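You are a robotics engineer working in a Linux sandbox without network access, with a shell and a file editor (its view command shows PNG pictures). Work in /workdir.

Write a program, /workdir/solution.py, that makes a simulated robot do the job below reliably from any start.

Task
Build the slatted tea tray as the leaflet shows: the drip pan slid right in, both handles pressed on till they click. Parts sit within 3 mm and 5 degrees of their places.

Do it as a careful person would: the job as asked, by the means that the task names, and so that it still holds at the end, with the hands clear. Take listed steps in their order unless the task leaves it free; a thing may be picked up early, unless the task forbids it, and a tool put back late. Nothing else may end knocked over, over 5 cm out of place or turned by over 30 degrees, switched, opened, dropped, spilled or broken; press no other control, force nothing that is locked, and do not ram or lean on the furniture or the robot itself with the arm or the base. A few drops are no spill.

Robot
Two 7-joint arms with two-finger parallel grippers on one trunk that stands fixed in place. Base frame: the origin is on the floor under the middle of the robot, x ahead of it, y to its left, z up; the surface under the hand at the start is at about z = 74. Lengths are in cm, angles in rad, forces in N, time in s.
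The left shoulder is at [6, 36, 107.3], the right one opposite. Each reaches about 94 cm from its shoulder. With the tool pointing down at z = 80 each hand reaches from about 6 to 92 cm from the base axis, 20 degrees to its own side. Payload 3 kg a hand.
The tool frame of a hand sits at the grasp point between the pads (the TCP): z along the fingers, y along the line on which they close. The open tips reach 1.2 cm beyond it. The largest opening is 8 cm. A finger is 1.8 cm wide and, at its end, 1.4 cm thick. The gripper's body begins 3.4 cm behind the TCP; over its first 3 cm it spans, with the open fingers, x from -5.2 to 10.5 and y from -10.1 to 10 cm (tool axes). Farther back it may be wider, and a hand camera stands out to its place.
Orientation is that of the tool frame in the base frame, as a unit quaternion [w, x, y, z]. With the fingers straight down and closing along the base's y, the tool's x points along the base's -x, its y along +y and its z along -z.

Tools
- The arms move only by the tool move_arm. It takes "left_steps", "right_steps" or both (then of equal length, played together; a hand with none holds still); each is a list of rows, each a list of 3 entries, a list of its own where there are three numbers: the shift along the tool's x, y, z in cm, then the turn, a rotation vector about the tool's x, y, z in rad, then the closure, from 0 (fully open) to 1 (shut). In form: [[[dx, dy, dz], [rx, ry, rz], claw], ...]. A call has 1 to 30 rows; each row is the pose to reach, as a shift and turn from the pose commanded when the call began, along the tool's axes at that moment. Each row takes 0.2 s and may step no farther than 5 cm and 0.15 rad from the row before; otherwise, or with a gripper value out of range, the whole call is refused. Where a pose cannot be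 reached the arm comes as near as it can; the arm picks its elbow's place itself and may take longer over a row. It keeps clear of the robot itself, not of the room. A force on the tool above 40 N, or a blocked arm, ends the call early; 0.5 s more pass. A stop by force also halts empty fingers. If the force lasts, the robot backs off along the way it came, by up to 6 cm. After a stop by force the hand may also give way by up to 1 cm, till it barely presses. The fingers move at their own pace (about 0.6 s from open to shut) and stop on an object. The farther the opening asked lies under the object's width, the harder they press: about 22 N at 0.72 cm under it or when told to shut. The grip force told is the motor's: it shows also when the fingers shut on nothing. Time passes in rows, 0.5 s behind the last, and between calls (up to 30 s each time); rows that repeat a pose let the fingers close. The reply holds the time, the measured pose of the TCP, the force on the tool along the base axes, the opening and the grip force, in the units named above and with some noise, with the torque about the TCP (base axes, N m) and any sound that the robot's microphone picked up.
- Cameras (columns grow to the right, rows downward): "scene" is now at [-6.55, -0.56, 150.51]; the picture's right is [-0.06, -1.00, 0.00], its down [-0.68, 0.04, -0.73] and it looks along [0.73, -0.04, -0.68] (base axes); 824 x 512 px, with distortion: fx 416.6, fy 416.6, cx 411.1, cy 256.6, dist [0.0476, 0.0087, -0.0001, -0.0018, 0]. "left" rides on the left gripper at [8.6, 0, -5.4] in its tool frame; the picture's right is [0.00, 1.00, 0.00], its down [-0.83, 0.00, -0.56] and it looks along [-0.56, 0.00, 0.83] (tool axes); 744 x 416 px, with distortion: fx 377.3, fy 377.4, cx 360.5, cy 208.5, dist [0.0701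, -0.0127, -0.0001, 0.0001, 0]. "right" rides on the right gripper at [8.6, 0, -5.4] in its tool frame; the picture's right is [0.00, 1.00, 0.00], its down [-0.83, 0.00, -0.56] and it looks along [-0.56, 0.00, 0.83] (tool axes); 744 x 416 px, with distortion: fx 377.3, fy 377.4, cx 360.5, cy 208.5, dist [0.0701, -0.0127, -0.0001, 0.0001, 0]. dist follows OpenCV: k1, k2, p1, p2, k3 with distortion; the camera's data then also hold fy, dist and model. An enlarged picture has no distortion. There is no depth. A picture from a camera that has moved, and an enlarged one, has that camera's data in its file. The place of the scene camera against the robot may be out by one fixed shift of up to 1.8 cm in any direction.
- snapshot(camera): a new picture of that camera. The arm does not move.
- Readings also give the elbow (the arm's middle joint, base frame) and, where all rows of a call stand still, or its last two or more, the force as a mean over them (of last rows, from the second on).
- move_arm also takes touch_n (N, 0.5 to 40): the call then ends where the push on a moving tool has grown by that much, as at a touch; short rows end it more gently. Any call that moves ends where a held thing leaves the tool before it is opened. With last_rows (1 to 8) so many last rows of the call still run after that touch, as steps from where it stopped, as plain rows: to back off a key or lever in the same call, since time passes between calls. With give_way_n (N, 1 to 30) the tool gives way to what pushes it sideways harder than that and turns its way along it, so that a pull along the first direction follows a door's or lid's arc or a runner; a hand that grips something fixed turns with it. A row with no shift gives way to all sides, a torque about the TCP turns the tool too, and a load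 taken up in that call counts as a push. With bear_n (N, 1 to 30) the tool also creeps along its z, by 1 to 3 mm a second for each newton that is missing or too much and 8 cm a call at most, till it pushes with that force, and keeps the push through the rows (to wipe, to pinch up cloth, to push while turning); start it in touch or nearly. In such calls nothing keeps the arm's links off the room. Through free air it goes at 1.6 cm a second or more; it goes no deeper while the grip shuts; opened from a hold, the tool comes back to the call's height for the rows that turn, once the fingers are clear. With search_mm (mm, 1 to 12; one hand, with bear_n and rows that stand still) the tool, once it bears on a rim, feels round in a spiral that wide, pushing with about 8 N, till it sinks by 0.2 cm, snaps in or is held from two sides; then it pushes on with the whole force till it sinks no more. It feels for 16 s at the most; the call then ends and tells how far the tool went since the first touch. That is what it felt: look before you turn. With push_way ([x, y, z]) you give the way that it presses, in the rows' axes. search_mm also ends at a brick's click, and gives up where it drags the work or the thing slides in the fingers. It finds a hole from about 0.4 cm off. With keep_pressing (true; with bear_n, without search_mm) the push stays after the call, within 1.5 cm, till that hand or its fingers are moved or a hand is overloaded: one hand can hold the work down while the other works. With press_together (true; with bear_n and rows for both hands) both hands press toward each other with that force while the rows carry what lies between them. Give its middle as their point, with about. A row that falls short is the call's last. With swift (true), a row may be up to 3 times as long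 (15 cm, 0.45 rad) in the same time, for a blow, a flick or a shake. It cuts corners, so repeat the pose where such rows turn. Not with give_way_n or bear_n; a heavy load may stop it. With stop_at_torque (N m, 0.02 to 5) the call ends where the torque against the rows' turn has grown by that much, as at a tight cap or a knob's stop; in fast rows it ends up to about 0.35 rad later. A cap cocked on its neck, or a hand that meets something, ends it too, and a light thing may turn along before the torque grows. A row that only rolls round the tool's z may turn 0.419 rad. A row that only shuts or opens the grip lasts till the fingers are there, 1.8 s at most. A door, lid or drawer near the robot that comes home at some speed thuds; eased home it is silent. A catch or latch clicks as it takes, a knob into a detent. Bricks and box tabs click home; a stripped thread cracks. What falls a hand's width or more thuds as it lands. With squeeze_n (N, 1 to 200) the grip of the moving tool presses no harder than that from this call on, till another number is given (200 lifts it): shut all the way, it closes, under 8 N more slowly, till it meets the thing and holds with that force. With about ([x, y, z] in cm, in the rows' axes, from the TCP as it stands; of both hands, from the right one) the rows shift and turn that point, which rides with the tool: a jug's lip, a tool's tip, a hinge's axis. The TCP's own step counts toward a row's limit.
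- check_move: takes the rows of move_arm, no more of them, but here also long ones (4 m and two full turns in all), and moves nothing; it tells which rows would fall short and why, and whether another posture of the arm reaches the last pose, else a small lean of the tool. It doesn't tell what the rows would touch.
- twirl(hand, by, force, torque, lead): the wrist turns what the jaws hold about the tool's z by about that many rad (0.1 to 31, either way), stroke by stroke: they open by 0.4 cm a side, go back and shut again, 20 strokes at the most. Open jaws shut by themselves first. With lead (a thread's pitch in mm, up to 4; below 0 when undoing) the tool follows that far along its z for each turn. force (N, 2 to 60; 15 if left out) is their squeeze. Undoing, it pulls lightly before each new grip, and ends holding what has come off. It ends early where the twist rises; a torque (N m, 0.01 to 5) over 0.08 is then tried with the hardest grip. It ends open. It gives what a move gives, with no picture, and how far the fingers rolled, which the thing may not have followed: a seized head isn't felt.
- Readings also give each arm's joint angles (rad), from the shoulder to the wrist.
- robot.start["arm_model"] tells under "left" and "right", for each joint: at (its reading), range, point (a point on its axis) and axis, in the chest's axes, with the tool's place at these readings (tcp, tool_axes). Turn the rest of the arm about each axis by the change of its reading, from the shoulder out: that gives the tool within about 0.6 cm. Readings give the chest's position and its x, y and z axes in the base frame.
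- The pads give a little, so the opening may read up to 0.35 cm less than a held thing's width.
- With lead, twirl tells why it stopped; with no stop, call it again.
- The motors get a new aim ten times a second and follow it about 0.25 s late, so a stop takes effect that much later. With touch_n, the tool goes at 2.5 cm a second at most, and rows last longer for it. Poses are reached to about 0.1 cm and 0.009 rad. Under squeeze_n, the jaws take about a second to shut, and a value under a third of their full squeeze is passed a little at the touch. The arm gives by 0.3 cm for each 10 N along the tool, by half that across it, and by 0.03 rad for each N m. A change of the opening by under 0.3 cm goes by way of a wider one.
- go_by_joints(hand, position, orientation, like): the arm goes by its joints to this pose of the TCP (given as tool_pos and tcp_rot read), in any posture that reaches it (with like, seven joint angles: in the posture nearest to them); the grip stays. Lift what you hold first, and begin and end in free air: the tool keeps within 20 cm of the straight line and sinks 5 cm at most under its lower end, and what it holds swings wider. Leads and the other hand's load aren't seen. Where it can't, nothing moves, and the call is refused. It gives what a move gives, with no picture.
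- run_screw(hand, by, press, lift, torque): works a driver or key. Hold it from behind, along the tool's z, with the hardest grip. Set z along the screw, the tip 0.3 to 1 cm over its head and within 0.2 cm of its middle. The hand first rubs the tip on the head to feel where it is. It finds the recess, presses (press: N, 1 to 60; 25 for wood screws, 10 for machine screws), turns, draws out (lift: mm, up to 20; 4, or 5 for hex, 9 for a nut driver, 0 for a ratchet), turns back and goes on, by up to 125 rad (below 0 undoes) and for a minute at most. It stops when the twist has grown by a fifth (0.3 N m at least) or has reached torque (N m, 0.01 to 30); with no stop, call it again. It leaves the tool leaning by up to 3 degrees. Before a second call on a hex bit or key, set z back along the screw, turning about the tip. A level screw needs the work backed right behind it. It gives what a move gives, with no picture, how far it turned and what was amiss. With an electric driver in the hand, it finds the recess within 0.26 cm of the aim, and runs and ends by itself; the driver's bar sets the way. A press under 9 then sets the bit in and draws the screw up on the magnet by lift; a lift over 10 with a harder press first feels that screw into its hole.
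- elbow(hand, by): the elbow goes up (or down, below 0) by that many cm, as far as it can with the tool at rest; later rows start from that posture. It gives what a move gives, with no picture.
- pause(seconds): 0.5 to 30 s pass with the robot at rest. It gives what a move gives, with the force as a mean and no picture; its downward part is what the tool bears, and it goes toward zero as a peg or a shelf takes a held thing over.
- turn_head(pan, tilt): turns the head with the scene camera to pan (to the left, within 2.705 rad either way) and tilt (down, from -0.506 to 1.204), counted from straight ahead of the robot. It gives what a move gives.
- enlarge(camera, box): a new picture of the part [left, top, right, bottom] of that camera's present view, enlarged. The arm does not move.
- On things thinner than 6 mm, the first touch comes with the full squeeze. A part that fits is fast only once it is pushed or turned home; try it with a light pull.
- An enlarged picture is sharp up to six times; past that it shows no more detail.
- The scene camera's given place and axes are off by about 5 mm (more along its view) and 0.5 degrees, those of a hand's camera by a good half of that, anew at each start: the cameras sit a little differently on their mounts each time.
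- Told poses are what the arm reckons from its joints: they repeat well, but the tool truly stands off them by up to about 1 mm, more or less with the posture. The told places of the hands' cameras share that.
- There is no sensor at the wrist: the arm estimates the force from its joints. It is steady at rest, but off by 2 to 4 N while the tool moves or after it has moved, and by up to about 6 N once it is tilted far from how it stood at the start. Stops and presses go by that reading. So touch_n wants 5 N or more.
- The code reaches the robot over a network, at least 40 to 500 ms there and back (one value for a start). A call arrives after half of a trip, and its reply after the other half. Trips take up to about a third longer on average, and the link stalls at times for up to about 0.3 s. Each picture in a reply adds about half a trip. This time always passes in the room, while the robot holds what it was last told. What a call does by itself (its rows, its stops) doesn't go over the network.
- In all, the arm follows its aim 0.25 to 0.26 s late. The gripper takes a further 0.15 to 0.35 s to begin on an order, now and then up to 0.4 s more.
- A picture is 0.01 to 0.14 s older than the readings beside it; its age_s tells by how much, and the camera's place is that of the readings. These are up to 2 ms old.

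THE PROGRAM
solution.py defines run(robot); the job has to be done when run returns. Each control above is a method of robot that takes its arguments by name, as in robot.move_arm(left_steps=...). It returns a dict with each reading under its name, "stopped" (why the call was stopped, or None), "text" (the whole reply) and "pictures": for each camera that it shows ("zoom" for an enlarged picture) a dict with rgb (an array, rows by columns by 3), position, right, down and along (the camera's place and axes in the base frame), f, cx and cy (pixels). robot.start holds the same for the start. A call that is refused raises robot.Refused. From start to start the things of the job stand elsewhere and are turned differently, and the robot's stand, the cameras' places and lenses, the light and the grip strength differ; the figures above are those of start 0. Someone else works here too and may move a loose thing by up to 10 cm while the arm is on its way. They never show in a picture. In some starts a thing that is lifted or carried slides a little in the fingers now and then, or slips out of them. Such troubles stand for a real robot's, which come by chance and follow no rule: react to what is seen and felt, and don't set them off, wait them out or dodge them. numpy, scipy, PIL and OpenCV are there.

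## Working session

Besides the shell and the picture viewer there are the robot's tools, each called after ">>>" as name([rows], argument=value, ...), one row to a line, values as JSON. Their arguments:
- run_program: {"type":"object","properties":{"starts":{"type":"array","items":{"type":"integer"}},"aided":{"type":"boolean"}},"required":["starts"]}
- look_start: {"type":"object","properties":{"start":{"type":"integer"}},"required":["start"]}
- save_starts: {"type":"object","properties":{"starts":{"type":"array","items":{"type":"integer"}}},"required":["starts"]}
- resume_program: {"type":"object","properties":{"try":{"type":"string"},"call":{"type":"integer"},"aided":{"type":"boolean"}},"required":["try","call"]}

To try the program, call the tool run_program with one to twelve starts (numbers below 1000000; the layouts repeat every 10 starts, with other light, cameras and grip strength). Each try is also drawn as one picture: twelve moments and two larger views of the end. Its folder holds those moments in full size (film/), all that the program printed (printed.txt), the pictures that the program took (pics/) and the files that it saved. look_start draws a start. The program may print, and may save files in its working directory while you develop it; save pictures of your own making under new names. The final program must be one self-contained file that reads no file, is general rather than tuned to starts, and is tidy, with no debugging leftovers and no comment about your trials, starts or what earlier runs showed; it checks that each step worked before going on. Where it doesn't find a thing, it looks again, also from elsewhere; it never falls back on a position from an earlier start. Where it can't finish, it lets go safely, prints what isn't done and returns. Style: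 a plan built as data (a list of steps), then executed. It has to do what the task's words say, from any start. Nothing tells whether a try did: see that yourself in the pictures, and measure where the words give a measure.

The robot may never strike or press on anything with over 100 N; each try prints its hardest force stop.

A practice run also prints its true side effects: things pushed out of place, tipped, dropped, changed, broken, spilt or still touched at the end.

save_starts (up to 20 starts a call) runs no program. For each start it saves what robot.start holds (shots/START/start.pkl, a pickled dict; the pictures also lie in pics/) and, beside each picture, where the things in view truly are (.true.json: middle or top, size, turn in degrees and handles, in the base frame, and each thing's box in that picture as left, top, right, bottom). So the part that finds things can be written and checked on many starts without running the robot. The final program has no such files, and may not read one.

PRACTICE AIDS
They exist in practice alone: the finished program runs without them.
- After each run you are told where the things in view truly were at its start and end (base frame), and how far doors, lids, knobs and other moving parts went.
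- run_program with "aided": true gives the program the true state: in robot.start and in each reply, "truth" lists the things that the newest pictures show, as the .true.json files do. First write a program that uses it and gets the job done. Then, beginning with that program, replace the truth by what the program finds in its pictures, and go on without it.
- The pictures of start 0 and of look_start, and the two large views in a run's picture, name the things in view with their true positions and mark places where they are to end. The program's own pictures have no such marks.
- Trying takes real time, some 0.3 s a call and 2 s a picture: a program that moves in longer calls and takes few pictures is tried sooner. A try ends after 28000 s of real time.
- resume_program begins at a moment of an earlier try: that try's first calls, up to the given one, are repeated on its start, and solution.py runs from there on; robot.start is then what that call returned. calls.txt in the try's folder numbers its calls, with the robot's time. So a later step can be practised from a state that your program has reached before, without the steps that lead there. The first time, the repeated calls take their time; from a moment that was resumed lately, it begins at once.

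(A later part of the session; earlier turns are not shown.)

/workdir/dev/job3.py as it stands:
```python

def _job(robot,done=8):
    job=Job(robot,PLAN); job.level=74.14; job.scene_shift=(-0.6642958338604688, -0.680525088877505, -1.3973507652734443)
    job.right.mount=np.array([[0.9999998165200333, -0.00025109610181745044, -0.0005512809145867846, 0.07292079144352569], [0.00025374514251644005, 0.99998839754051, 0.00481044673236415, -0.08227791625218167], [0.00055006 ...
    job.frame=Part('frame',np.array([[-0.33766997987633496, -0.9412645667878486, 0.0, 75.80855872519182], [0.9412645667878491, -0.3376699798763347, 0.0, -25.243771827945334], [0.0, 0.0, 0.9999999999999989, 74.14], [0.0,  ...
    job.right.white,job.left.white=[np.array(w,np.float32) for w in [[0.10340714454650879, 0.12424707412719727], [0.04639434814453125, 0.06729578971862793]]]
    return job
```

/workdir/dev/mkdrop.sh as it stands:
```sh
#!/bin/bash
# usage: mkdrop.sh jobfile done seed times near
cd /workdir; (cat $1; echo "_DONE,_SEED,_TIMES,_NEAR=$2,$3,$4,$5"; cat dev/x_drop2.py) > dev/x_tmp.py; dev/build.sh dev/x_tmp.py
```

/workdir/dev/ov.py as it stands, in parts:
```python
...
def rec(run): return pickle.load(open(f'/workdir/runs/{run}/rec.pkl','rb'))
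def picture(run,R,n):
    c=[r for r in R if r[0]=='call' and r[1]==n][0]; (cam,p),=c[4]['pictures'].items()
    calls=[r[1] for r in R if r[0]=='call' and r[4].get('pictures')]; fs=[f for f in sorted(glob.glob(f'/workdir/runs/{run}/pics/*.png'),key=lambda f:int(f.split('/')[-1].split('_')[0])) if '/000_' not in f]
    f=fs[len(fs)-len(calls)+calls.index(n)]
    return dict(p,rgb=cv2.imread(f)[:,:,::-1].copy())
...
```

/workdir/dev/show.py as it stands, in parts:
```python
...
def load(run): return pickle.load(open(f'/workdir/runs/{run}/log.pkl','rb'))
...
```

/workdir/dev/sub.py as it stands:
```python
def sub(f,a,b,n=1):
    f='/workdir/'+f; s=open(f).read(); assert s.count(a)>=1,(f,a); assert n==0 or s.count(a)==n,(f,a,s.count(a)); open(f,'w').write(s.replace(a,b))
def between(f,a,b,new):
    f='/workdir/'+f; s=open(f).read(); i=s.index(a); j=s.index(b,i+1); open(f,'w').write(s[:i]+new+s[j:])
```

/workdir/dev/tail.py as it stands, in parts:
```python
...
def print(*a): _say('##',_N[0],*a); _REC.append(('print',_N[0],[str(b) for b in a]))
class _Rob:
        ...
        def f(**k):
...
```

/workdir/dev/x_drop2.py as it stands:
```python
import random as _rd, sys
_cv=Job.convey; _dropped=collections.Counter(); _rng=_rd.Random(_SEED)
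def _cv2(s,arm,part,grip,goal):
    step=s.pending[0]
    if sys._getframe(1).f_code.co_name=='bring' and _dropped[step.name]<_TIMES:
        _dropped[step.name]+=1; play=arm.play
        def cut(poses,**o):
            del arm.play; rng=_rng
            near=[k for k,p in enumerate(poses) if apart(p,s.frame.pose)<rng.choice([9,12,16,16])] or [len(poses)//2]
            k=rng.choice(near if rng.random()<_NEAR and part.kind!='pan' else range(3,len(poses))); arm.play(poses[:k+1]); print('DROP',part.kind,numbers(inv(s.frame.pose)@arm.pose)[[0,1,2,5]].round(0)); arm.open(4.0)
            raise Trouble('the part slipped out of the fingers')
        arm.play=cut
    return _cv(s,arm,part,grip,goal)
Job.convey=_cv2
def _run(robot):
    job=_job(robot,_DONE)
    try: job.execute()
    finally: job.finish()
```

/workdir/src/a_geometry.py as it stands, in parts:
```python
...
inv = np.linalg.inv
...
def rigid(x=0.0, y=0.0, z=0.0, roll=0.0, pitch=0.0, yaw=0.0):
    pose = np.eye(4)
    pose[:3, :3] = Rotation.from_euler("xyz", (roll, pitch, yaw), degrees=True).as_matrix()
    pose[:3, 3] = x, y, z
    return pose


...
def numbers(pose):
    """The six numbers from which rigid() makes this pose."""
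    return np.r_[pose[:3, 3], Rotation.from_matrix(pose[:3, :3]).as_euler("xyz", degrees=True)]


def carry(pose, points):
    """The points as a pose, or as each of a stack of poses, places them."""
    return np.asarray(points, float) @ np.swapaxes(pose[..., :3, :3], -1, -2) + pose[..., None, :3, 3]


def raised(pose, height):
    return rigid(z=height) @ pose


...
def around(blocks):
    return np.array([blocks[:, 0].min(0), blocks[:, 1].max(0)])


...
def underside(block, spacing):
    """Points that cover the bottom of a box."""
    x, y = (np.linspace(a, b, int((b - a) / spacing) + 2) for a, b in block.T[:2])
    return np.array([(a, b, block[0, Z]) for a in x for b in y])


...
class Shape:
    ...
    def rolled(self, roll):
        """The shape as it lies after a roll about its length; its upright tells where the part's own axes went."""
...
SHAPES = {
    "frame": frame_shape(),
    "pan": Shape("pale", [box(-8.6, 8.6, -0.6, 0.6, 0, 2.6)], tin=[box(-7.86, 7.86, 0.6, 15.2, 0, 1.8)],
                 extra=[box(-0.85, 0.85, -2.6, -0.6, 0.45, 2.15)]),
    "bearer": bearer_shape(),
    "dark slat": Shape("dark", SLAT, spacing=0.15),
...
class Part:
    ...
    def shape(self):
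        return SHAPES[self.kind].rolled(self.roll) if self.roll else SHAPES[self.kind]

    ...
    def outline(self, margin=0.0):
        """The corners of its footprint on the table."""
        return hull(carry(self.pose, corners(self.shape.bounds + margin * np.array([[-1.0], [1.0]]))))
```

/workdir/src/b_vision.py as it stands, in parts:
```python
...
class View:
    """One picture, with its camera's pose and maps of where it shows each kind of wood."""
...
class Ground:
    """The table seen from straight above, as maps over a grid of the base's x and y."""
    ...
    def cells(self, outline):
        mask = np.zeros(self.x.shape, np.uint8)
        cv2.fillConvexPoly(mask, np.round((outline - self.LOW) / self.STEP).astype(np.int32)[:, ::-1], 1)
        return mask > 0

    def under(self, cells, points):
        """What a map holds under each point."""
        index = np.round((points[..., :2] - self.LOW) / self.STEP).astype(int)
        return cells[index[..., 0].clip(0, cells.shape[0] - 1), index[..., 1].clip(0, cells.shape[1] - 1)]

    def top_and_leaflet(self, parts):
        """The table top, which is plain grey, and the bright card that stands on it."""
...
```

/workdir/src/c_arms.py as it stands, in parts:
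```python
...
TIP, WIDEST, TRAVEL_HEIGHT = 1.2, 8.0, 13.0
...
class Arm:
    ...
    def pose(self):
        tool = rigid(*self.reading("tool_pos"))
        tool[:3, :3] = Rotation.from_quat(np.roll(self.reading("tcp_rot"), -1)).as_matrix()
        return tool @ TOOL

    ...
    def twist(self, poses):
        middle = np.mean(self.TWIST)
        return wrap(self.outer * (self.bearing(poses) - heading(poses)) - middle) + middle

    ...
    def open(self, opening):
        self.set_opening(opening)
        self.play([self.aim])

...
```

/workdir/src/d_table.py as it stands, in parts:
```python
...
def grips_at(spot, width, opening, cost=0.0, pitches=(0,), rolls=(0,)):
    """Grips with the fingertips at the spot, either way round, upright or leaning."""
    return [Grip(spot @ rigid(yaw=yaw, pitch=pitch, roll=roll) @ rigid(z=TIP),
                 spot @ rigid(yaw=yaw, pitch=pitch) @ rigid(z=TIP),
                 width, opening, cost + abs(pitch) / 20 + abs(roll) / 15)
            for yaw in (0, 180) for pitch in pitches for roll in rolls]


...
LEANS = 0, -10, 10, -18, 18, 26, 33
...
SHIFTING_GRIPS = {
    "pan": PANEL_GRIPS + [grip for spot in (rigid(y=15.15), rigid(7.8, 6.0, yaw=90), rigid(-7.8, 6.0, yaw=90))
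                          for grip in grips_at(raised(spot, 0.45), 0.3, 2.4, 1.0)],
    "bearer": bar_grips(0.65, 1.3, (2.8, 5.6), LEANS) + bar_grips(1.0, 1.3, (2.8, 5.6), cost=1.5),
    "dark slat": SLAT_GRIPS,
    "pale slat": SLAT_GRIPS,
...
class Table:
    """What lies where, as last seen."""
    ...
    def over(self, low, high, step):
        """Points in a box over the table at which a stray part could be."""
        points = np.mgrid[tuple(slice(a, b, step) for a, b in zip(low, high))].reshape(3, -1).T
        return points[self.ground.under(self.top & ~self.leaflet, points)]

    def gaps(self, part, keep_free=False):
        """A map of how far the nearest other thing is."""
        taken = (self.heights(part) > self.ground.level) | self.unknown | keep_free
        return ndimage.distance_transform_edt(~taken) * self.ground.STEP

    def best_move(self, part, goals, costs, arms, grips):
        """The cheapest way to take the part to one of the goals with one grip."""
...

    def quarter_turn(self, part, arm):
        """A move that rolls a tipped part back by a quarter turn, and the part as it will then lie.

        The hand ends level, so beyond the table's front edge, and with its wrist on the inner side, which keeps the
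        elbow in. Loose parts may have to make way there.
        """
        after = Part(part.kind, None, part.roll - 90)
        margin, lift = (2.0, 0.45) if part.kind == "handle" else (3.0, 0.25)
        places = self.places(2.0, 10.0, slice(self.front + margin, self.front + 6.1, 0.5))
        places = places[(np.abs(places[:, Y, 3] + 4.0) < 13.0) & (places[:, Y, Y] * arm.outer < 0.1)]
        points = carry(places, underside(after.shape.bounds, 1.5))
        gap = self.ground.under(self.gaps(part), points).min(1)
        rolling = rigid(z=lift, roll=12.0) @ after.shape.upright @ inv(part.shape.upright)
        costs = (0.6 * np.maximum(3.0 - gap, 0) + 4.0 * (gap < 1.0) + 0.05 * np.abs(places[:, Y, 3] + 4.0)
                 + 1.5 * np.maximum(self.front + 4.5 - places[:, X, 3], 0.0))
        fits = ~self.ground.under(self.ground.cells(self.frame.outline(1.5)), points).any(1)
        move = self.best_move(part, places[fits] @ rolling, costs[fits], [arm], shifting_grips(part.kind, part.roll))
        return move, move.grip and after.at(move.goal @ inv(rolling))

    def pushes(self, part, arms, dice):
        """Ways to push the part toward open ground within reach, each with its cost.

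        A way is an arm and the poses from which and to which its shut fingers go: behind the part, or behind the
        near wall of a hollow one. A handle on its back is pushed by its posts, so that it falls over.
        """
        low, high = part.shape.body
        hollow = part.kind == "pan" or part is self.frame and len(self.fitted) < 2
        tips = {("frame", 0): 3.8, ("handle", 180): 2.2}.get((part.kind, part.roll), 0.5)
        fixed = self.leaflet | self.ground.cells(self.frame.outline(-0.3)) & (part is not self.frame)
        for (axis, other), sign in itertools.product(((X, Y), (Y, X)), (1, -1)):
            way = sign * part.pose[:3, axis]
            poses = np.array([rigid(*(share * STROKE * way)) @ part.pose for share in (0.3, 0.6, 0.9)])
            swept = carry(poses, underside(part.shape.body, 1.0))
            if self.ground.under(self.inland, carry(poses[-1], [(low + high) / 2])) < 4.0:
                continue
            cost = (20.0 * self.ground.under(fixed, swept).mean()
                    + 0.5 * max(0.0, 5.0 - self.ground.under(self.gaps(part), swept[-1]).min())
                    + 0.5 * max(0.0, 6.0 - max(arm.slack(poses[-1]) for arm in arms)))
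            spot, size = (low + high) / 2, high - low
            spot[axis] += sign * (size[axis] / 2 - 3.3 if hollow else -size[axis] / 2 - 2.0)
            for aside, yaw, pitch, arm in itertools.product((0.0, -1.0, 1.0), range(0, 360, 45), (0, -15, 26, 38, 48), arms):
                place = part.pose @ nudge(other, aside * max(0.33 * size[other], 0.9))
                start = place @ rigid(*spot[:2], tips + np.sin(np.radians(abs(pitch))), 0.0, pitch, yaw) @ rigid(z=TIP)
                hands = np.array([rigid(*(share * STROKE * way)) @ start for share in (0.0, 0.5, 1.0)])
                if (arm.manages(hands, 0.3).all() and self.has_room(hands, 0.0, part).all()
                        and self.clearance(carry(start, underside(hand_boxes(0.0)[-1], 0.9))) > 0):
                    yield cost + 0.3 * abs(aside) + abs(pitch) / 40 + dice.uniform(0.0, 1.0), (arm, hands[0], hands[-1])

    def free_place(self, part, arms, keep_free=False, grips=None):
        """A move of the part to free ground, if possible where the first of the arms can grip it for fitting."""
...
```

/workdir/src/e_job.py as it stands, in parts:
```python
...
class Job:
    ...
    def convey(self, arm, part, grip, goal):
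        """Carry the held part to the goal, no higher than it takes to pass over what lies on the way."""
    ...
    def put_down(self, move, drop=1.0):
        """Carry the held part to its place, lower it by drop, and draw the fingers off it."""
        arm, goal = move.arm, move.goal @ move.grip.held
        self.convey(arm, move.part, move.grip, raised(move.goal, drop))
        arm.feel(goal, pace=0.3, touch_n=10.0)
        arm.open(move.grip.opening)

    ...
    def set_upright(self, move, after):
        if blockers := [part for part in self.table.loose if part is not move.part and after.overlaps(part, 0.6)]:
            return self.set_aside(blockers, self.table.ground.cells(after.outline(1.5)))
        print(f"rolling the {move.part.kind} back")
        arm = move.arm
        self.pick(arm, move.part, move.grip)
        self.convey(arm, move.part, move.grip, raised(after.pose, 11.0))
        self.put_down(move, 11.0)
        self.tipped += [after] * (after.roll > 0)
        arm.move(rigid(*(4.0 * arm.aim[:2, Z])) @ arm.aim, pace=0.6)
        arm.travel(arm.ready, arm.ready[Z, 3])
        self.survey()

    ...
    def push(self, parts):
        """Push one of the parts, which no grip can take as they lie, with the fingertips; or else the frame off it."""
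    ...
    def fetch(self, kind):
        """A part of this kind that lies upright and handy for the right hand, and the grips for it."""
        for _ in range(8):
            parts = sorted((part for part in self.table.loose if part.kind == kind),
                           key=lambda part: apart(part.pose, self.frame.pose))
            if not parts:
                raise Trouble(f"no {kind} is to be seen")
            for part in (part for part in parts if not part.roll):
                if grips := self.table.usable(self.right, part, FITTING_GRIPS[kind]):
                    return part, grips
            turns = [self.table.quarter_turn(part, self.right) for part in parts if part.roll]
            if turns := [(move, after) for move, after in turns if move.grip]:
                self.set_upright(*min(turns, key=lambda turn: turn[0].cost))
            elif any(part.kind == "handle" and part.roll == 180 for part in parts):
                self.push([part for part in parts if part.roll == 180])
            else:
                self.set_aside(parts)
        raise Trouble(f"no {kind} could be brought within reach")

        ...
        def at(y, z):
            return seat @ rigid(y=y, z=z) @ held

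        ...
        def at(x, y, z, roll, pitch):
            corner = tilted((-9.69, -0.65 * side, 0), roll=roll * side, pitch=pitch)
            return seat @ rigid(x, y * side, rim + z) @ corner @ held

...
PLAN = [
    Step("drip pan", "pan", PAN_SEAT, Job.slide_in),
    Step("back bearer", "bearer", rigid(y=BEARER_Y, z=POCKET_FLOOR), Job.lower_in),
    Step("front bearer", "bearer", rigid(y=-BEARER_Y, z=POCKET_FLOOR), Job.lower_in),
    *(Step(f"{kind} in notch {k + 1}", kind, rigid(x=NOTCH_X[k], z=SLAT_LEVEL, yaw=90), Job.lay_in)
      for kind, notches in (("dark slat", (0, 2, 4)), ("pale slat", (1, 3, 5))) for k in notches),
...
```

```bash
cd /workdir; cat src/b_vision.py; python3 - <<'E'
import json
for t in json.load(open('shots/0/pics/'+[f for f in __import__('os').listdir('shots/0/pics') if f.endswith('scene.true.json')][0])):
    if 'handle' in str(t)[:60]: print(t)
E
```

```text
# ---------------------------------------------------------------- seeing

HUES = {"pale": (39, 70), "frame": (-10, 38), "dark": (-15, 20)}


def ramp(value, low, high):
    return np.clip((value - low) / (high - low), 0.0, 1.0)


class View:
    """One picture, with its camera's pose and maps of where it shows each kind of wood."""

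    def __init__(self, picture, mount=np.eye(4), shift=np.zeros(3), white=None, fingers=()):
        self.told = np.eye(4)
        axes = np.stack([picture["right"], picture["down"], picture["along"]], axis=1)
        self.told[:3, :3], self.told[:3, 3] = Rotation.from_matrix(axes).as_matrix(), picture["position"]
        self.pose, self.fingers = rigid(*shift) @ self.told @ mount, fingers
        self.focal, self.centre = picture["f"], np.array([picture["cx"], picture["cy"]])
        self.lens = picture.get("dist", (0.0, 0.0))
        self.size = np.array(picture["rgb"].shape[1::-1])
        rgb = picture["rgb"].astype(np.float32)
        self.light = cv2.GaussianBlur(np.log(rgb + 12), (0, 0), 0.8)
        smooth = np.log(cv2.GaussianBlur(rgb, (0, 0), 0.9) + 14)
        self.tint = np.dstack([smooth[..., 0] - smooth[..., 1], smooth[..., 1] - smooth[..., 2]])
        self.white = self._table_tint() if white is None else white
        a, b = (self.tint - self.white).transpose(2, 0, 1)
        self.vivid, hue = np.hypot(a, b), np.degrees(np.arctan2(b, a))
        self.wood = {name: (ramp(self.vivid, 0.11, 0.22) * ramp(hue, low - 4, low + 4)
                            * ramp(hue, high + 4, high - 4)).astype(np.float32)
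                     for name, (low, high) in HUES.items()}

    def _table_tint(self):
        """The table top is grey, so its tint is the camera's colour cast."""
        x, y = np.mgrid[57:92:1.0, -45:20:1.0]
        spots = self.pixels(np.c_[x.ravel(), y.ravel(), np.full(x.size, 74.0)])
        u, v = spots[self.shows(spots)].astype(int).T
        tints = self.tint[v, u]
        greyer = tints[tints.sum(1) <= np.percentile(tints.sum(1), 70)]
        return np.median(greyer, axis=0)

    def project(self, points):
        """Pixels of points that are given in the camera's axes."""
        flat = points[:, :2] / np.maximum(points[:, 2:], 0.5)
        square = np.minimum((flat ** 2).sum(1, keepdims=True), 2.5)
        return flat * (1 + self.lens[0] * square + self.lens[1] * square ** 2) * self.focal + self.centre

    def pixels(self, points):
        return self.project(carry(inv(self.pose), points))

    def shows(self, pixels, margin=3):
        return ((pixels > margin) & (pixels < self.size - 1 - margin)).all(1)

    @staticmethod
    def read(image, pixels):
        pixels = pixels.astype(np.float32)
        return cv2.remap(image, pixels[..., 0], pixels[..., 1], cv2.INTER_LINEAR,
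                         borderMode=cv2.BORDER_REPLICATE)

    def silhouette(self, part, grow=0):
        """Where the picture would show the part's wood."""
        mask = np.zeros(self.size[::-1], np.uint8)
        for block in part.shape.coloured:
            spots = self.pixels(carry(part.pose, corners(block)))
            cv2.fillConvexPoly(mask, cv2.convexHull(np.round(spots).astype(np.int32)), 1)
        return cv2.dilate(mask, np.ones((2 * grow + 1,) * 2, np.uint8))


class Edges:
    """The edge points of a shape that a view shows, and what the picture holds across each."""

    def __init__(self, view, shape, in_camera, blockers):
        eye = inv(in_camera)[:3, 3]
        points = carry(in_camera, shape.points)
        seen = np.flatnonzero(view.shows(view.project(points)) & (points[:, 2] > 1.0))
        lifted = shape.points[seen] + 0.12 * shape.outward[seen]
        clear = ~crosses(shape.boxes, lifted, eye)
        for pose, boxes in [*blockers, *view.fingers]:
            into = inv(pose) @ view.pose @ in_camera
            clear &= ~crosses(boxes, carry(into, lifted), carry(into, [eye])[0])
        self.view, self.colour, seen = view, shape.colour, seen[clear]
        self.points, along = shape.points[seen], shape.along[seen]
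        self.crosswise = np.abs(along[:, X]) < 0.7
        self.pixels = self.at(in_camera)
        step = view.project(carry(in_camera, self.points + 0.01 * along)) - self.pixels
        self.tangent = step / (np.linalg.norm(step, axis=1, keepdims=True) + 1e-9)
        self.normal = self.tangent @ [[0.0, 1.0], [-1.0, 0.0]]
        self.cm_per_pixel = points[seen, 2] / view.focal
        across = np.cross(along, self.points - eye)
        across /= np.linalg.norm(across, axis=1, keepdims=True) + 1e-9
        shift = view.project(carry(in_camera, self.points + 0.01 * across)) - self.pixels
        across *= np.sign((shift * self.normal).sum(1))[:, None]
        before, after = (crosses(shape.coloured, self.points + s * across, eye, -9.0) for s in (-0.15, 0.15))
        self.side = after.astype(float) - before

    def __len__(self):
        return len(self.points)

    def at(self, in_camera):
        return self.view.project(carry(in_camera, self.points))

    def offsets(self, in_camera):
        """How far across its edge each point lies, in pixels, with the shape at another pose."""
        return ((self.at(in_camera) - self.pixels) * self.normal).sum(1)

    def _lines(self, image, steps):
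        line = self.pixels[:, None] + self.normal[:, None] * steps[:, None]
        return sum(self.view.read(image, line + s * self.tangent[:, None]) for s in (-1.5, 0.0, 1.5)) / 3

    def contrast(self, reach):
        """Edge strength across each point at half-pixel steps, from -reach to reach."""
        line = self._lines(self.view.light, np.arange(-2 * reach - 1, 2 * reach + 2) / 2)
        change = line[:, 2:] - line[:, :-2]
        grey = change.mean(2)
        return np.sqrt(grey ** 2 + 4 * ((change - grey[..., None]) ** 2).sum(2))

    def border(self, reach, width=2):
        """How well the wood's colour ends across each point of the outline, at the same steps."""
        line = self._lines(self.view.wood[self.colour], np.arange(-2 * (reach + width), 2 * (reach + width) + 1) / 2)
        return (line[:, 4 * width:] - line[:, :-4 * width]) * self.side[:, None]

    def nearest(self, reach):
        """The offset of the likeliest picture edge within reach of each point, and its weight."""
        strength = self.contrast(reach + 1)
        steps = np.arange(-2 * reach - 1, 2 * reach + 2) / 2
        left, mid, right = strength[:, :-2], strength[:, 1:-1], strength[:, 2:]
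        peaks = (mid >= left) & (mid > right)
        best = np.argmax(peaks * mid * np.exp(-0.5 * (steps / reach) ** 2), axis=1)
        left, mid, right, found = (a[np.arange(len(best)), best] for a in (left, mid, right, peaks))
        offset = steps[best] + 0.25 * (left - right) / np.minimum(left - 2 * mid + right, -1e-6)
        return offset * found, found * ramp(mid, 0.015, 0.08)


def nudge(axis, amount):
    return rigid(*(amount * np.eye(6)[axis]))


def search(view, shape, pose, spans, blockers=()):
    """The pose, within spans {axis: size} of the given one, whose edges suit the picture best."""
    axes, sizes = list(spans), np.array(list(spans.values()), float)
    grid = np.array(list(itertools.product(np.linspace(-1, 1, 9), repeat=len(axes))))
    for _ in range(4):
        in_camera = inv(view.pose) @ pose
        edges = Edges(view, shape, in_camera, blockers)
        if len(edges) < 12:
            break
        slopes = np.array([edges.offsets(in_camera @ nudge(a, s / 20)) * 20 for a, s in zip(axes, sizes)])
        pitch = np.percentile(np.abs(slopes).sum(0), 70) / 4
        reach = int(min(np.abs(slopes).sum(0).max(), 110)) + 2
        merit = 0.6 * ramp(edges.contrast(reach), 0.015, 0.09) + edges.border(reach, int(max(2, pitch / 2)))
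        merit = ndimage.gaussian_filter1d(ndimage.maximum_filter1d(merit, int(pitch) + 1), 0.6 * pitch + 0.5)
        index = np.clip(np.round(2 * (grid @ slopes + reach)).astype(int), 0, 4 * reach)
        best = grid[np.argmax(merit[np.arange(len(edges)), index].mean(1) - 0.004 * (grid ** 2).sum(1))]
        pose = pose @ rigid(*(np.eye(6)[axes].T @ (best * sizes)))
        if pitch < 2.0:
            break
        sizes = sizes / 2.5
    return pose


def adjust(views, shape, in_camera, spreads, blockers=(), reaches=(4, 3, 2, 2), guess=0.0):
    """Fit numbers v, each expected within its spread of 0, so that in_camera(view, v) suits the views."""
    spreads = np.asarray(spreads, float)
    values = np.zeros(len(spreads)) + guess
    for reach in reaches:
        slopes, misses, weights, scales = [], [], [], []
        for view in views:
            edges = Edges(view, shape, in_camera(view, values), blockers)
            if len(edges) < 12:
                continue
            offset, weight = edges.nearest(reach)
            rows = [edges.offsets(in_camera(view, values + 0.02 * s)) / 0.02 for s in np.diag(spreads)]
            slopes.append(np.array(rows).T)
            misses.append(offset)
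            weights.append(weight * 25 / max(weight.sum(), 50))
            scales.append(np.hypot(0.6, 0.012 / edges.cm_per_pixel))
        if not slopes:
            break
        slope, miss, weight, scale = (np.concatenate(a) for a in (slopes, misses, weights, scales))
        change = np.zeros(len(spreads))
        for _ in range(4):
            trust = weight / (scale ** 2 + (miss - slope @ change) ** 2 * 2 / reach)
            change = np.linalg.solve((slope.T * trust) @ slope + np.eye(len(spreads)),
                                     (slope.T * trust) @ miss - values / spreads)
        values = values + change * spreads
    return values


def refine(view, shape, pose, spreads, blockers=(), reaches=(4, 3, 2, 2)):
    """The pose fitted to the picture's edges along the axes in spreads {axis: expected error}."""
    basis = np.eye(6)[list(spreads)].T
    values = adjust([view], shape, lambda v, x: inv(v.pose) @ pose @ rigid(*(basis @ x)),
                    list(spreads.values()), blockers, reaches)
    return pose @ rigid(*(basis @ values))


@dataclass
class Likeness:
    """How well a picture bears a pose out; each share runs from 0 to 1."""
    edges: float = 0.0
    outline: float = 0.0
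    ends: float = 0.0
    crosswise: float = 0.0      # as edges, but only of those that run across the part's length
    count: int = 0

    @property
    def fit(self):
        return (self.edges + self.outline) / 2

    @property
    def score(self):
        return (self.edges + self.outline + self.ends) / 3


def likeness(view, shape, pose, blockers=()):
    edges = Edges(view, shape, inv(view.pose) @ pose, blockers)
    if len(edges) < 12:
        return Likeness()
    offset, weight = edges.nearest(3)
    close = weight * (np.abs(offset) < np.hypot(1.2, 0.05 / edges.cm_per_pixel))
    border, rim = edges.border(0, 3)[:, 0], edges.side != 0
    tip = shape.coloured[:, 1, X].max() - 0.12
    ends = [border[rim & (s * edges.points[:, X] > tip)] for s in (-1, 1)]
    ends = [end.mean() for end in ends if len(end) > 2]
    outline = border[rim].mean() if rim.any() else 0.0
    crosswise = np.average(close, weights=edges.crosswise + 0.02)
    return Likeness(close.mean(), outline, min(ends, default=outline), crosswise, len(edges))


def fit_lying(view, part, within, blockers=(), turn=8.0, rise=0.0):
    """A part fitted to a picture as it lies level, near where it is taken to be; rise is the doubt in its height."""
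    upward = {Z: rise} if rise else {}
    pose = search(view, part.shape, part.pose, {X: within, Y: within, YAW: turn, **upward}, blockers)
    pose = refine(view, part.shape, pose, {X: 0.5, Y: 0.5, YAW: 3.0, **upward}, blockers)
    return part.at(pose), likeness(view, part.shape, pose, blockers)


def fit_held(views, shape, pose, depth):
    """How a part has slid in the fingers from the pose that it should have in the last view, and how well that suits.

    The hand has moved between the views, so only the part's own edges stay in place in them.
    depth: how far the part could sink and still be held.
    """
    in_camera, best, merit = inv(views[-1].pose) @ pose, np.zeros(6), 0.0

    def toll(slide):
        return (np.abs(slide[[X, Z, PITCH]]) > (0.28, 0.28, 2.0)) @ (0.04, 0.06, 0.1)

    def placed(slide):
        return in_camera @ tilted((0, 0, 1.4), pitch=slide[PITCH]) @ rigid(*slide[:PITCH], 0.0, slide[YAW])

    starts = [np.array([x, 0.0, -z, 0.0, pitch, 0.0]) for x in (0.0, -0.3, 0.3, -0.6, 0.6, -0.9, 0.9)
              for z in np.arange(0.0, depth, 0.5) for pitch in (0.0, -6.0, 6.0)]
    for start in sorted(starts, key=toll):
        if merit < 0.95 - toll(start):
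            slide = start + adjust(views, shape, lambda view, v: placed(start + v), (0.2, 0.1, 0.12, 0.3, 0.6, 0.3),
                                   reaches=(12, 8, 5, 3, 2))
            slide[Z] = max(slide[Z], -depth)
            likes = [likeness(view, shape, view.pose @ placed(slide)) for view in views]
            suits = np.mean([(like.edges, like.crosswise) for like in likes]) - toll(slide)
            best, merit = max((best, merit), (slide, suits), key=lambda pair: pair[1])
    return best, merit


def calibrate(views, frame):
    """How a hand camera truly sits, and where the frame stands, from views of the frame from several sides."""
    marks, spreads = corners(frame.shape.body), np.array([0.4] * 6 + [0.6, 0.6, 1.0])
    seen = [view.pixels(carry(fit_lying(view, frame, 2.0, turn=3.0, rise=1.0)[0].pose, marks)) for view in views]

    def placed(v):
        return frame.pose @ rigid(v[6], v[7], yaw=v[8])

    def in_camera(view, v):
        return inv(view.told @ rigid(*v[:6])) @ placed(v)

    def misses(v):
        pixels = [view.project(carry(in_camera(view, v), marks)) for view in views]
        return np.r_[v / spreads, np.subtract(pixels, seen).ravel() / 6]

    guess = optimize.least_squares(misses, np.zeros(9), loss="soft_l1").x
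    values = adjust(views, frame.shape, in_camera, spreads, reaches=(8, 6, 4, 3, 2, 2), guess=guess)
    return rigid(*values[:6]), frame.at(placed(values))


class Ground:
    """The table seen from straight above, as maps over a grid of the base's x and y."""
    STEP, LOW, HIGH = 0.25, np.array([46.0, -66.0]), np.array([104.0, 46.0])

    def __init__(self, view, level):
        self.view, self.level = view, level
        self.x, self.y = np.mgrid[self.LOW[0]:self.HIGH[0]:self.STEP, self.LOW[1]:self.HIGH[1]:self.STEP]

    def flat(self, image, height=0.0):
        """A map of an image of the view, for what lies at that height over the table."""
        spots = self.view.pixels(np.c_[self.x.ravel(), self.y.ravel(), np.full(self.x.size, self.level + height)])
        return self.view.read(image, spots.reshape(*self.x.shape, 2)) * self.view.shows(spots).reshape(self.x.shape)

    def cells(self, outline):
        mask = np.zeros(self.x.shape, np.uint8)
        cv2.fillConvexPoly(mask, np.round((outline - self.LOW) / self.STEP).astype(np.int32)[:, ::-1], 1)
        return mask > 0

    def under(self, cells, points):
        """What a map holds under each point."""
        index = np.round((points[..., :2] - self.LOW) / self.STEP).astype(int)
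        return cells[index[..., 0].clip(0, cells.shape[0] - 1), index[..., 1].clip(0, cells.shape[1] - 1)]

    def top_and_leaflet(self, parts):
        """The table top, which is plain grey, and the bright card that stands on it."""
        grey = self.flat(self.view.light.mean(2))
        plain = (self.flat(cv2.GaussianBlur(self.view.vivid, (0, 0), 1.0)) < 0.11) & (grey > 0)
        grey -= np.median(grey[plain])
        trend = np.stack([np.ones_like(grey), self.x, self.y], axis=-1)
        covered = np.any([self.cells(part.outline(4.0)) for part in parts if "slat" not in part.kind], axis=0)
        for _ in range(2):
            patch = ndimage.binary_opening(plain & (np.abs(grey) < 0.2), iterations=2)
            patch &= largest(patch | covered)
            grey = grey - trend @ np.linalg.lstsq(trend[patch], grey[patch], rcond=None)[0]
        top = self.cells(hull(np.c_[self.x[patch], self.y[patch]]))
        card = ndimage.binary_opening((grey > 0.19) & ndimage.binary_erosion(top, iterations=8) & ~covered, iterations=2)
        return top, self.cells(hull(np.c_[self.x[card], self.y[card]])) if card.sum() > 400 else card

    def other_wood(self, parts):
        """Where there is wood that the parts do not account for."""
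        known = sum(self.view.silhouette(part, 3) for part in parts) > 0
        wood = np.maximum(self.view.wood["pale"], self.view.wood["dark"]) * ~known
        return ndimage.binary_opening(self.flat(wood, 0.8) > 0.6, iterations=2)

    def _stamp(self, shape, pose, height):
        """Weights for a map: positive where the shape would show, negative beside it and off its ends."""
        half, eye = int((np.abs(shape.coloured[..., :2]).max() * 1.25 + 4) / self.STEP), self.view.pose[:3, 3]
        inside = np.zeros((2 * half + 1,) * 2, np.uint8)
        for k in np.argsort(-np.linalg.norm(carry(pose, shape.boxes.mean(1)) - eye, axis=1)):
            rays = carry(pose, corners(shape.boxes[k])) - eye
            spots = (eye + rays * (self.level + height - eye[Z]) / rays[:, 2:] - pose[:3, 3])[:, 1::-1]
            spots = np.round(spots / self.STEP + half).astype(np.int32)
            cv2.fillConvexPoly(inside, cv2.convexHull(spots), int(k < len(shape.coloured)))
        gap = cv2.distanceTransform(1 - inside, cv2.DIST_L2, 3) * self.STEP
        along = np.abs(np.tensordot(pose[:2, 0], np.mgrid[-half:half + 1, -half:half + 1] * self.STEP, 1))
        ring, ends = (gap > 0.5) & (gap < 1.2), along > shape.coloured[..., X].max() + 0.4
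        zones = (1.0, inside), (-0.5, ring & ~ends), (-0.5, ring & ends)
        return sum(weight * zone / max(zone.sum(), 1) for weight, zone in zones).astype(np.float32)

    def matches(self, image, shape, count, near):
        """Poses at which the image shows the shape as it would look near that place, best first."""
        height = shape.coloured[..., Z].mean()
        filled, yaws = self.flat(image, height), np.arange(0.0, shape.period, 6.0)
        stamps = (self._stamp(shape, rigid(*near, self.level, yaw=yaw), height) for yaw in yaws)
        merits = [cv2.filter2D(filled, -1, stamp, borderType=cv2.BORDER_CONSTANT) for stamp in stamps]
        merit, turn = np.max(merits, axis=0), np.argmax(merits, axis=0)
        peaks = np.argwhere((merit == ndimage.maximum_filter(merit, 11)) & (merit > 0.42))
        peaks = sorted(map(tuple, peaks), key=lambda cell: -merit[cell])[:count]
        return [rigid(self.x[cell], self.y[cell], self.level, yaw=yaws[turn[cell]]) for cell in peaks]


def largest(mask):
    labels, _ = ndimage.label(mask)
    return mask & (labels == np.argmax(np.bincount(labels.ravel(), mask.ravel())))


def either_way(view, part, within, blockers=(), rise=0.0):
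    """Fit a part that is not symmetric both ways round, and keep the way that suits better."""
    fits = [fit_lying(view, part.at(part.pose @ rigid(yaw=yaw)), within, blockers, rise=rise) for yaw in (0, 180)]
    return max(fits, key=lambda fit: fit[1].score)


def any_side_up(view, part, blockers=()):
    """Fit a part on whichever of its faces it lies."""
    fits = [fit_lying(view, part, 1.0, blockers, turn=5.0)]
    if ROLLS[part.kind]:
        fits += [either_way(view, Part(part.kind, part.pose, roll), 2.0, blockers) for roll in (0, *ROLLS[part.kind])]
    return max(fits, key=lambda fit: fit[1].fit + 0.05 * (fit[0].roll == part.roll) - 0.05 * (fit[0].roll == 180))


def guess_frame(ground):
    """Rough poses of the frame, each good to within a half turn."""
    image, shape = ground.view.wood["frame"], SHAPES["frame"]
    places = [pose[:2, 3] for pose in ground.matches(image, shape, 1, (78.0, -12.0))]
    return [pose for place in places for pose in ground.matches(image, shape, 2, place)]


def slot_side(views, frame):
    """The frame, or the frame turned by half: as the views show the table through its slot, or not."""
    ways, vote = [frame, Part("frame", frame.pose @ rigid(yaw=180))], 0.0
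    for view in views:
        shown = [view.silhouette(way).astype(float) for way in ways]
        vote += ((shown[0] - shown[1]) * (view.wood["frame"] - 0.5)).sum()
    return ways[int(vote < 0)]


def find_loose(ground, wanted, known, near=(72.0, -10.0)):
    """The parts in wanted {kind: count} that lie on the table, apart from those known."""
    view, blockers, found = ground.view, [part.solid() for part in known], []
    taken = sum((view.silhouette(part, 1) for part in known), np.zeros(view.size[::-1])) > 0
    wanted, long = wanted.copy(), sorted(wanted.keys() - {"handle"})
    # A handle looks much like the end of a slat, so the long parts are accounted for first.
    for roll, kinds in itertools.product((0, 90, 180), (long, ["handle"])):
        models = [Part(kind, None, roll) for kind in kinds if wanted[kind] and roll in (0, *ROLLS[kind])]
        fits = [(either_way if model.shape.period > 180 else fit_lying)(view, model.at(pose), 1.2, blockers)
                for model in models
                for pose in ground.matches(view.wood[model.shape.colour] * ~taken, model.shape,
                                           2 * wanted[model.kind] + 4, near)]
        # A short part also suits a stretch of a longer one, so length counts too.
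        for part, like in sorted(fits, key=lambda fit: -fit[1].score - 0.03 * fit[0].shape.bounds[1, X]):
            own = view.silhouette(part) > 0
            clear = part.kind == "pan" or not any(part.overlaps(other) for other in known)
            if wanted[part.kind] and clear and like.score > 0.55 and taken[own].mean() < 0.4:
                found.append(part)
                wanted[part.kind] -= 1
                taken |= own
    return found


class Clues:
    """What a view tells of where there is wood of a colour that the known parts do not account for."""
    STEP = 3

    def __init__(self, view, colour, known, level):
        self.view = view
        v, u = np.mgrid[0:view.size[1]:self.STEP, 0:view.size[0]:self.STEP]
        rays = np.c_[(np.c_[u.ravel(), v.ravel()] - view.centre) / view.focal, np.ones(u.size)]
        depth = (level - view.pose[Z, 3]) / np.minimum(rays @ view.pose[Z, :3], -1e-3)
        alike = np.zeros(u.size, bool)
        solids = [(part.pose, part.shape.opaque,
                   len(part.shape.coloured) * ((part.shape.colour == "pale") == (colour == "pale"))) for part in known]
        solids += [(pose, boxes + [[-0.4], [0.4]], 0) for pose, boxes in view.fingers]
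        for pose, boxes, count_alike in solids:
            camera = inv(pose) @ view.pose
            enter, leave = passages(boxes, camera[None, :3, 3], rays @ camera[:3, :3].T)
            enter = np.where((enter < leave) & (enter > 0), enter, np.inf)
            alike = np.where(enter.min(1) < depth, enter.argmin(1) < count_alike, alike)
            depth = np.minimum(depth, enter.min(1))
        pixels = view.project(rays)
        wood = view.read(view.wood[colour], pixels.reshape(*u.shape, 2))
        worth = np.where(ndimage.binary_dilation(alike.reshape(u.shape), iterations=2), 0.3, 1.0)
        self.merits = (worth * wood - 1.2 * (1 - wood)) * view.shows(pixels, 5).reshape(u.shape)
        self.depth = depth.reshape(u.shape)

    def at(self, points):
        """Up to 1 where the view shows such wood, below 0 where it shows none, and 0 where the point is hidden."""
        seen = carry(inv(self.view.pose), points)
        cells = (seen[..., :2] / np.maximum(seen[..., 2:], 0.5) * self.view.focal + self.view.centre) / self.STEP
        u, v = np.moveaxis(np.round(cells).astype(int).clip(0, np.array(self.depth.shape[::-1]) - 1), -1, 0)
        return self.merits[v, u] * (seen[..., Z] < self.depth[v, u])


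def find_stray(clues, kind, spots):
    """The part, lying at any slant near the spots, that accounts best for the clues; and how well it does."""
    def merit(points):
        return np.mean([clue.at(points) for clue in clues], axis=0)

    seeds, dice, found = spots[merit(spots) > 0.4], np.random.default_rng(0), [(None, 0.0)]
    for roll in (0, *ROLLS[kind]) if kind == "handle" else (0,):
        if len(seeds) < 10:
            break
        shape = Part(kind, None, roll).shape
        middle = around(shape.coloured).mean(0)
        points = np.concatenate([underside(block, 0.9) + (0, 0, z) for block in shape.coloured + [[0.15], [-0.15]]
                                 for z in (0.0, np.ptp(block[:, Z]))]) - middle
        points = points[dice.permutation(len(points))[:90]]
        a, b = dice.choice(seeds, (2, 3000))
        x, y, z = (b - a).T
        values = np.c_[(a + b) / 2, 0 * x, -np.degrees(np.arctan2(z, np.hypot(x, y))), np.degrees(np.arctan2(y, x))]
        for spread in 0.88 ** np.arange(25):
            merits = merit(carry(stack_of(values), points)).mean(1)
            best = values[np.argsort(-merits)[:25]]
            steps = dice.normal(size=(600, 6)) * spread * (1.2, 1.2, 0.6, 0.0, 6.0, 8.0)
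            values = np.r_[best, best.repeat(24, axis=0) + steps]
        found.append((Part(kind, rigid(*best[0]) @ rigid(*-middle), roll), merits.max()))
    return max(found, key=lambda pair: pair[1])
```

```bash
cd /workdir; grep -h -A8 -m1 "tray handle" shots/0/pics/*scene.true.json | tr -d '\n ' | cut -c1-1500 | grep -o '"trayhandle".\{0,200\}' | head -2; python3 - <<'E'
import sys; sys.path.insert(0,'dev')
from sub import *
f='src/d_table.py'
between(f,'@functools.cache\ndef shifting_grips','def stray_grips','''@functools.cache
def shifting_grips(kind, roll):
    """Grips for moving a part; of those for a tipped part, the first is the one for rolling it back."""
    if not roll:
        return SHIFTING_GRIPS[kind]
    (_, near, _), (end, far, _) = around(SHAPES[kind].rolled(roll).coloured[:1 if kind == "handle" else None])
    places, play = ((0.0,), 0.7) if kind == "handle" else ((1.1 - end, -2.8, 0.0, 2.8, end - 1.1), 1.1)
    grips = [grip for x in places
             for grip in grips_at(rigid(x, (near + far) / 2, 0.45), far - near, far - near + play, 0.5, LEANS)]
    if kind == "handle":
        grips.insert(0, grips_at(rigid(0.0, (near + far) / 2, 0.55, yaw=90), 2 * end, WIDEST, pitches=(-20,))[0])
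    grips[0].cost = 0.0
    return grips


''')
E
cat dev/sub.py; sed -n '/^@functools.cache/,/^def stray_grips/p' src/d_table.py
```

```text
"trayhandle","centre":[58.1,-1.9,75.5],"size":[1.5,7.6,3.0],"yaw":17.0,"tilt"
def sub(f,a,b,n=1):
    f='/workdir/'+f; s=open(f).read(); assert s.count(a)>=1,(f,a); assert n==0 or s.count(a)==n,(f,a,s.count(a)); open(f,'w').write(s.replace(a,b))
def between(f,a,b,new):
    f='/workdir/'+f; s=open(f).read(); i=s.index(a); j=s.index(b,i+1); open(f,'w').write(s[:i]+new+s[j:])
@functools.cache
def shifting_grips(kind, roll):
    """Grips for moving a part; of those for a tipped part, the first is the one for rolling it back."""
    if not roll:
        return SHIFTING_GRIPS[kind]
    (_, near, _), (end, far, _) = around(SHAPES[kind].rolled(roll).coloured[:1 if kind == "handle" else None])
    places, play = ((0.0,), 0.7) if kind == "handle" else ((1.1 - end, -2.8, 0.0, 2.8, end - 1.1), 1.1)
    grips = [grip for x in places
             for grip in grips_at(rigid(x, (near + far) / 2, 0.45), far - near, far - near + play, 0.5, LEANS)]
    if kind == "handle":
        grips.insert(0, grips_at(rigid(0.0, (near + far) / 2, 0.55, yaw=90), 2 * end, WIDEST, pitches=(-20,))[0])
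    grips[0].cost = 0.0
    return grips


def stray_grips(part, heights, dice):
```

```bash
cd /workdir; python3 - <<'E'
import sys; sys.path.insert(0,'dev')
from sub import *
f='src/d_table.py'
between(f,'    def quarter_turn','    def pushes','''    def quarter_turn(self, part, arm):
        """A move that rolls a tipped part back till it falls onto its next face, and the part as it will then lie.

        The hand ends with its wrist on the inner side, which keeps the elbow in. With a bar it ends level, so beyond
        the table's front edge; a handle is held by its ends. Loose parts may have to make way.
        """
        after, grips = Part(part.kind, None, part.roll - 90), shifting_grips(part.kind, part.roll)
        if part.kind == "handle":
            short, grips, inland, sideways = 40.0 if after.roll else 10.0, grips[:1], (6.0, 16.0, 2.0), 0.8
        else:
            short, inland, sideways = 12.0, (3.0, 6.1, 0.5), -0.1
        places = self.places(2.0, 10.0, slice(self.front + inland[0], self.front + inland[1], inland[2]))
        places = places[(np.abs(places[:, Y, 3] + 4.0) < 13.0) & (places[:, Y, Y] * arm.outer < -sideways)]
        points = carry(places, underside(after.shape.bounds, 1.5))
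        gap = self.ground.under(self.gaps(part), points).min(1)
        lift = 0.12 + after.shape.bounds[1, Y] * np.sin(np.radians(short))
        rolling = rigid(z=lift, roll=short) @ after.shape.upright @ inv(part.shape.upright)
        costs = (0.6 * np.maximum(3.0 - gap, 0) + 4.0 * (gap < 1.0) + 0.05 * np.abs(places[:, Y, 3] + 4.0)
                 + 1.5 * np.maximum(self.front + 4.5 - places[:, X, 3], 0.0))
        fits = ~self.ground.under(self.ground.cells(self.frame.outline(1.5)), points).any(1)
        move = self.best_move(part, places[fits] @ rolling, costs[fits], [arm], grips)
        return move, move.grip and after.at(move.goal @ inv(rolling))

''')
sub(f,'''        near wall of a hollow one. A handle on its back is pushed by its posts, so that it falls over.
''','''        near wall of a hollow one.
''')
sub(f,'''tips = {("frame", 0): 3.8, ("handle", 180): 2.2}.get((part.kind, part.roll), 0.5)''','''tips = 3.8 if part is self.frame else 0.5''')
f='src/e_job.py'
sub(f,'''            elif any(part.kind == "handle" and part.roll == 180 for part in parts):
                self.push([part for part in parts if part.roll == 180])
''','')
sub(f,'''        self.convey(arm, move.part, move.grip, raised(after.pose, 11.0))
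        self.put_down(move, 11.0)
''','''        if after.kind == "handle":
            self.put_down(move, 3.0)
        else:
            self.convey(arm, move.part, move.grip, raised(after.pose, 11.0))
            self.put_down(move, 11.0)
''')
sub(f,'arm.move(rigid(*(4.0 * arm.aim[:2, Z])) @ arm.aim, pace=0.6)','arm.move(raised(arm.aim @ rigid(z=4.0), -0.8), pace=0.6)')
sub('dev/x_drop2.py','    job=_job(robot,_DONE)\n','    job=_job(robot,_DONE); job.link.snaps=max(0,_DONE-9)\n')
E
dev/mkdrop.sh dev/job3.py 10 1 0 0.6
cat > dev/t_h90.py <<'E'
import sys,time; sys.path.insert(0,'dev')
from ov import *
run='031_start3'; R=rec(run)
st=[r for r in R if r[0]=='state' and r[1]<=51][-1]; n=st[1]; s=st[2]
p=picture(run,R,n); g=Ground(View(p,shift=s['shift']),s['level'])
frame=Part('frame',s['frame']); fitted=[Part(x.kind,frame.pose@x.seat) for x in PLAN[:10]]
class L: readings={'chest position':[0,0,107.3],'right_tool_pos':[50,-30,100],'left_tool_pos':[50,30,100],'right_tcp_rot':[0,0,1,0],'left_tcp_rot':[0,0,1,0]}
arms=[Arm(L,'right',None),Arm(L,'left',None)]
for roll in (90,180):
  for yaw in range(20,360,60):
    part=Part('handle',rigid(66,0,74.14,yaw=yaw),roll); loose=[part]
    top,leaf=g.top_and_leaflet([frame,*loose]); T=Table(g,top,leaf,frame,fitted,loose)
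    m,after=T.quarter_turn(part,arms[0]); print(roll,yaw,m.cost,m.grip and (numbers(after.pose),numbers(m.goal@m.grip.held),arms[0].twist(m.goal@m.grip.held).round()))
    if not m.grip:
        m=T.free_place(part,arms); print('    shift',round(m.cost,1),m.grip and numbers(m.goal))
E
python3 dev/t_h90.py
```

```text
1960 solution.py
90 20 0.0 (array([60.5 , -4.  , 74.14,  0.  ,  0.  , 30.  ]), array([ 60.25,  -3.57,  77.22,  -0.  ,  60.  , 120.  ]), np.float64(89.0))
90 80 inf None
    shift 0.6 [64.    0.5  74.14  0.    0.   60.  ]
90 140 inf None
    shift 0.3 [  65.5     0.5    74.14    0.      0.   -150.  ]
90 200 0.0 (array([60.5 , -4.  , 74.14,  0.  ,  0.  , 30.  ]), array([ 60.25,  -3.57,  77.22,  -0.  ,  60.  , 120.  ]), np.float64(89.0))
90 260 0.0 (array([60.5 , -4.  , 74.14,  0.  ,  0.  , 30.  ]), array([ 60.25,  -3.57,  77.22,  -0.  ,  60.  , 120.  ]), np.float64(89.0))
90 320 0.0 (array([60.5 , -4.  , 74.14,  0.  ,  0.  , 30.  ]), array([ 60.25,  -3.57,  77.22,  -0.  ,  60.  , 120.  ]), np.float64(89.0))
180 20 0.0 (array([60.5 , -4.  , 74.14,  0.  ,  0.  , 30.  ]), array([ 60.79,  -4.5 ,  76.19,  -0.  ,  30.  , 120.  ]), np.float64(90.0))
180 80 inf None
    shift 0.6 [65.5   2.   74.14  0.    0.   60.  ]
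180 140 inf None
    shift 0.3 [  65.5    -2.5    74.14    0.      0.   -165.  ]
180 200 0.0 (array([60.5 , -4.  , 74.14,  0.  ,  0.  , 30.  ]), array([ 60.79,  -4.5 ,  76.19,  -0.  ,  30.  , 120.  ]), np.float64(90.0))
180 260 0.0 (array([60.5 , -4.  , 74.14,  0.  ,  0.  , 30.  ]), array([ 60.79,  -4.5 ,  76.19,  -0.  ,  30.  , 120.  ]), np.float64(90.0))
180 320 0.0 (array([60.5 , -4.  , 74.14,  0.  ,  0.  , 30.  ]), array([ 60.79,  -4.5 ,  76.19,  -0.  ,  30.  , 120.  ]), np.float64(90.0))
```

>>> resume_program(try="031_start3", call=992)

```text
start 3: the program ran to its end; ended at 2102 s after 91 calls; force stops 0; side effects: none; picture: runs/037_start3/film.png
truly, at the start (base frame, cm): tea tray frame middle [81.0, -14.0, 77.1], turned -81.0 degrees; drip pan middle [82.8, -40.6, 75.3], turned -93.0 degrees; notched bearer middle [60.6, -24.2, 74.9], turned 116.0 degrees; notched bearer middle [68.9, -24.0, 74.9], turned 91.0 degrees; dark slat middle [84.3, 1.1, 74.8], turned -95.0 degrees; pale slat middle [60.2, 1.6, 74.8], turned -47.0 degrees; dark slat middle [82.4, 9.2, 74.8], turned 67.0 degrees; pale slat middle [64.4, 9.9, 74.8], turned -96.0 degrees; dark slat middle [80.3, 20.5, 74.8], turned -153.0 degrees; pale slat middle [63.4, 17.7, 74.8], turned -127.0 degrees; tray handle middle [64.8, -6.4, 75.5], turned -93.0 degrees; tray handle middle [60.5, -12.4, 75.5], turned -83.0 degrees; needle case middle [58.0, 40.5, 72.9], turned -85.0 degrees; wax tin middle [66.0, 41.5, 73.0], turned -90.0 degrees
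truly, at the end (base frame, cm): tea tray frame middle [75.9, -25.2, 77.1], turned 110.0 degrees; drip pan middle [78.1, -24.5, 75.8], turned 110.0 degrees; notched bearer middle [79.9, -23.8, 77.5], turned 110.0 degrees; notched bearer middle [72.0, -26.6, 77.5], turned 110.0 degrees; dark slat middle [74.5, -21.2, 78.5], turned -70.0 degrees; pale slat middle [77.4, -29.1, 78.5], turned -70.0 degrees; dark slat middle [76.4, -26.4, 78.5], turned 110.0 degrees; pale slat middle [75.5, -23.8, 78.5], turned -70.0 degrees; dark slat middle [78.3, -31.8, 78.5], turned -70.0 degrees; pale slat middle [73.4, -18.7, 78.5], turned -71.0 degrees; tray handle middle [72.5, -15.9, 80.8], turned -70.0 degrees; tray handle middle [79.2, -34.4, 80.8], turned -70.0 degrees
9 pushing the handle with the right hand
17 rolling the handle back
22 right handle: the right hand did not get there (stopped in row 5 (right hand): the force on the tool changed by as much as was asked; the commanded pose now lies on the row's line, as far along as the tool got)
38 taking up the stray handle
51 right handle: the handle lies on another face than it seemed to
56 rolling the handle back
91 The tray is built.
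```

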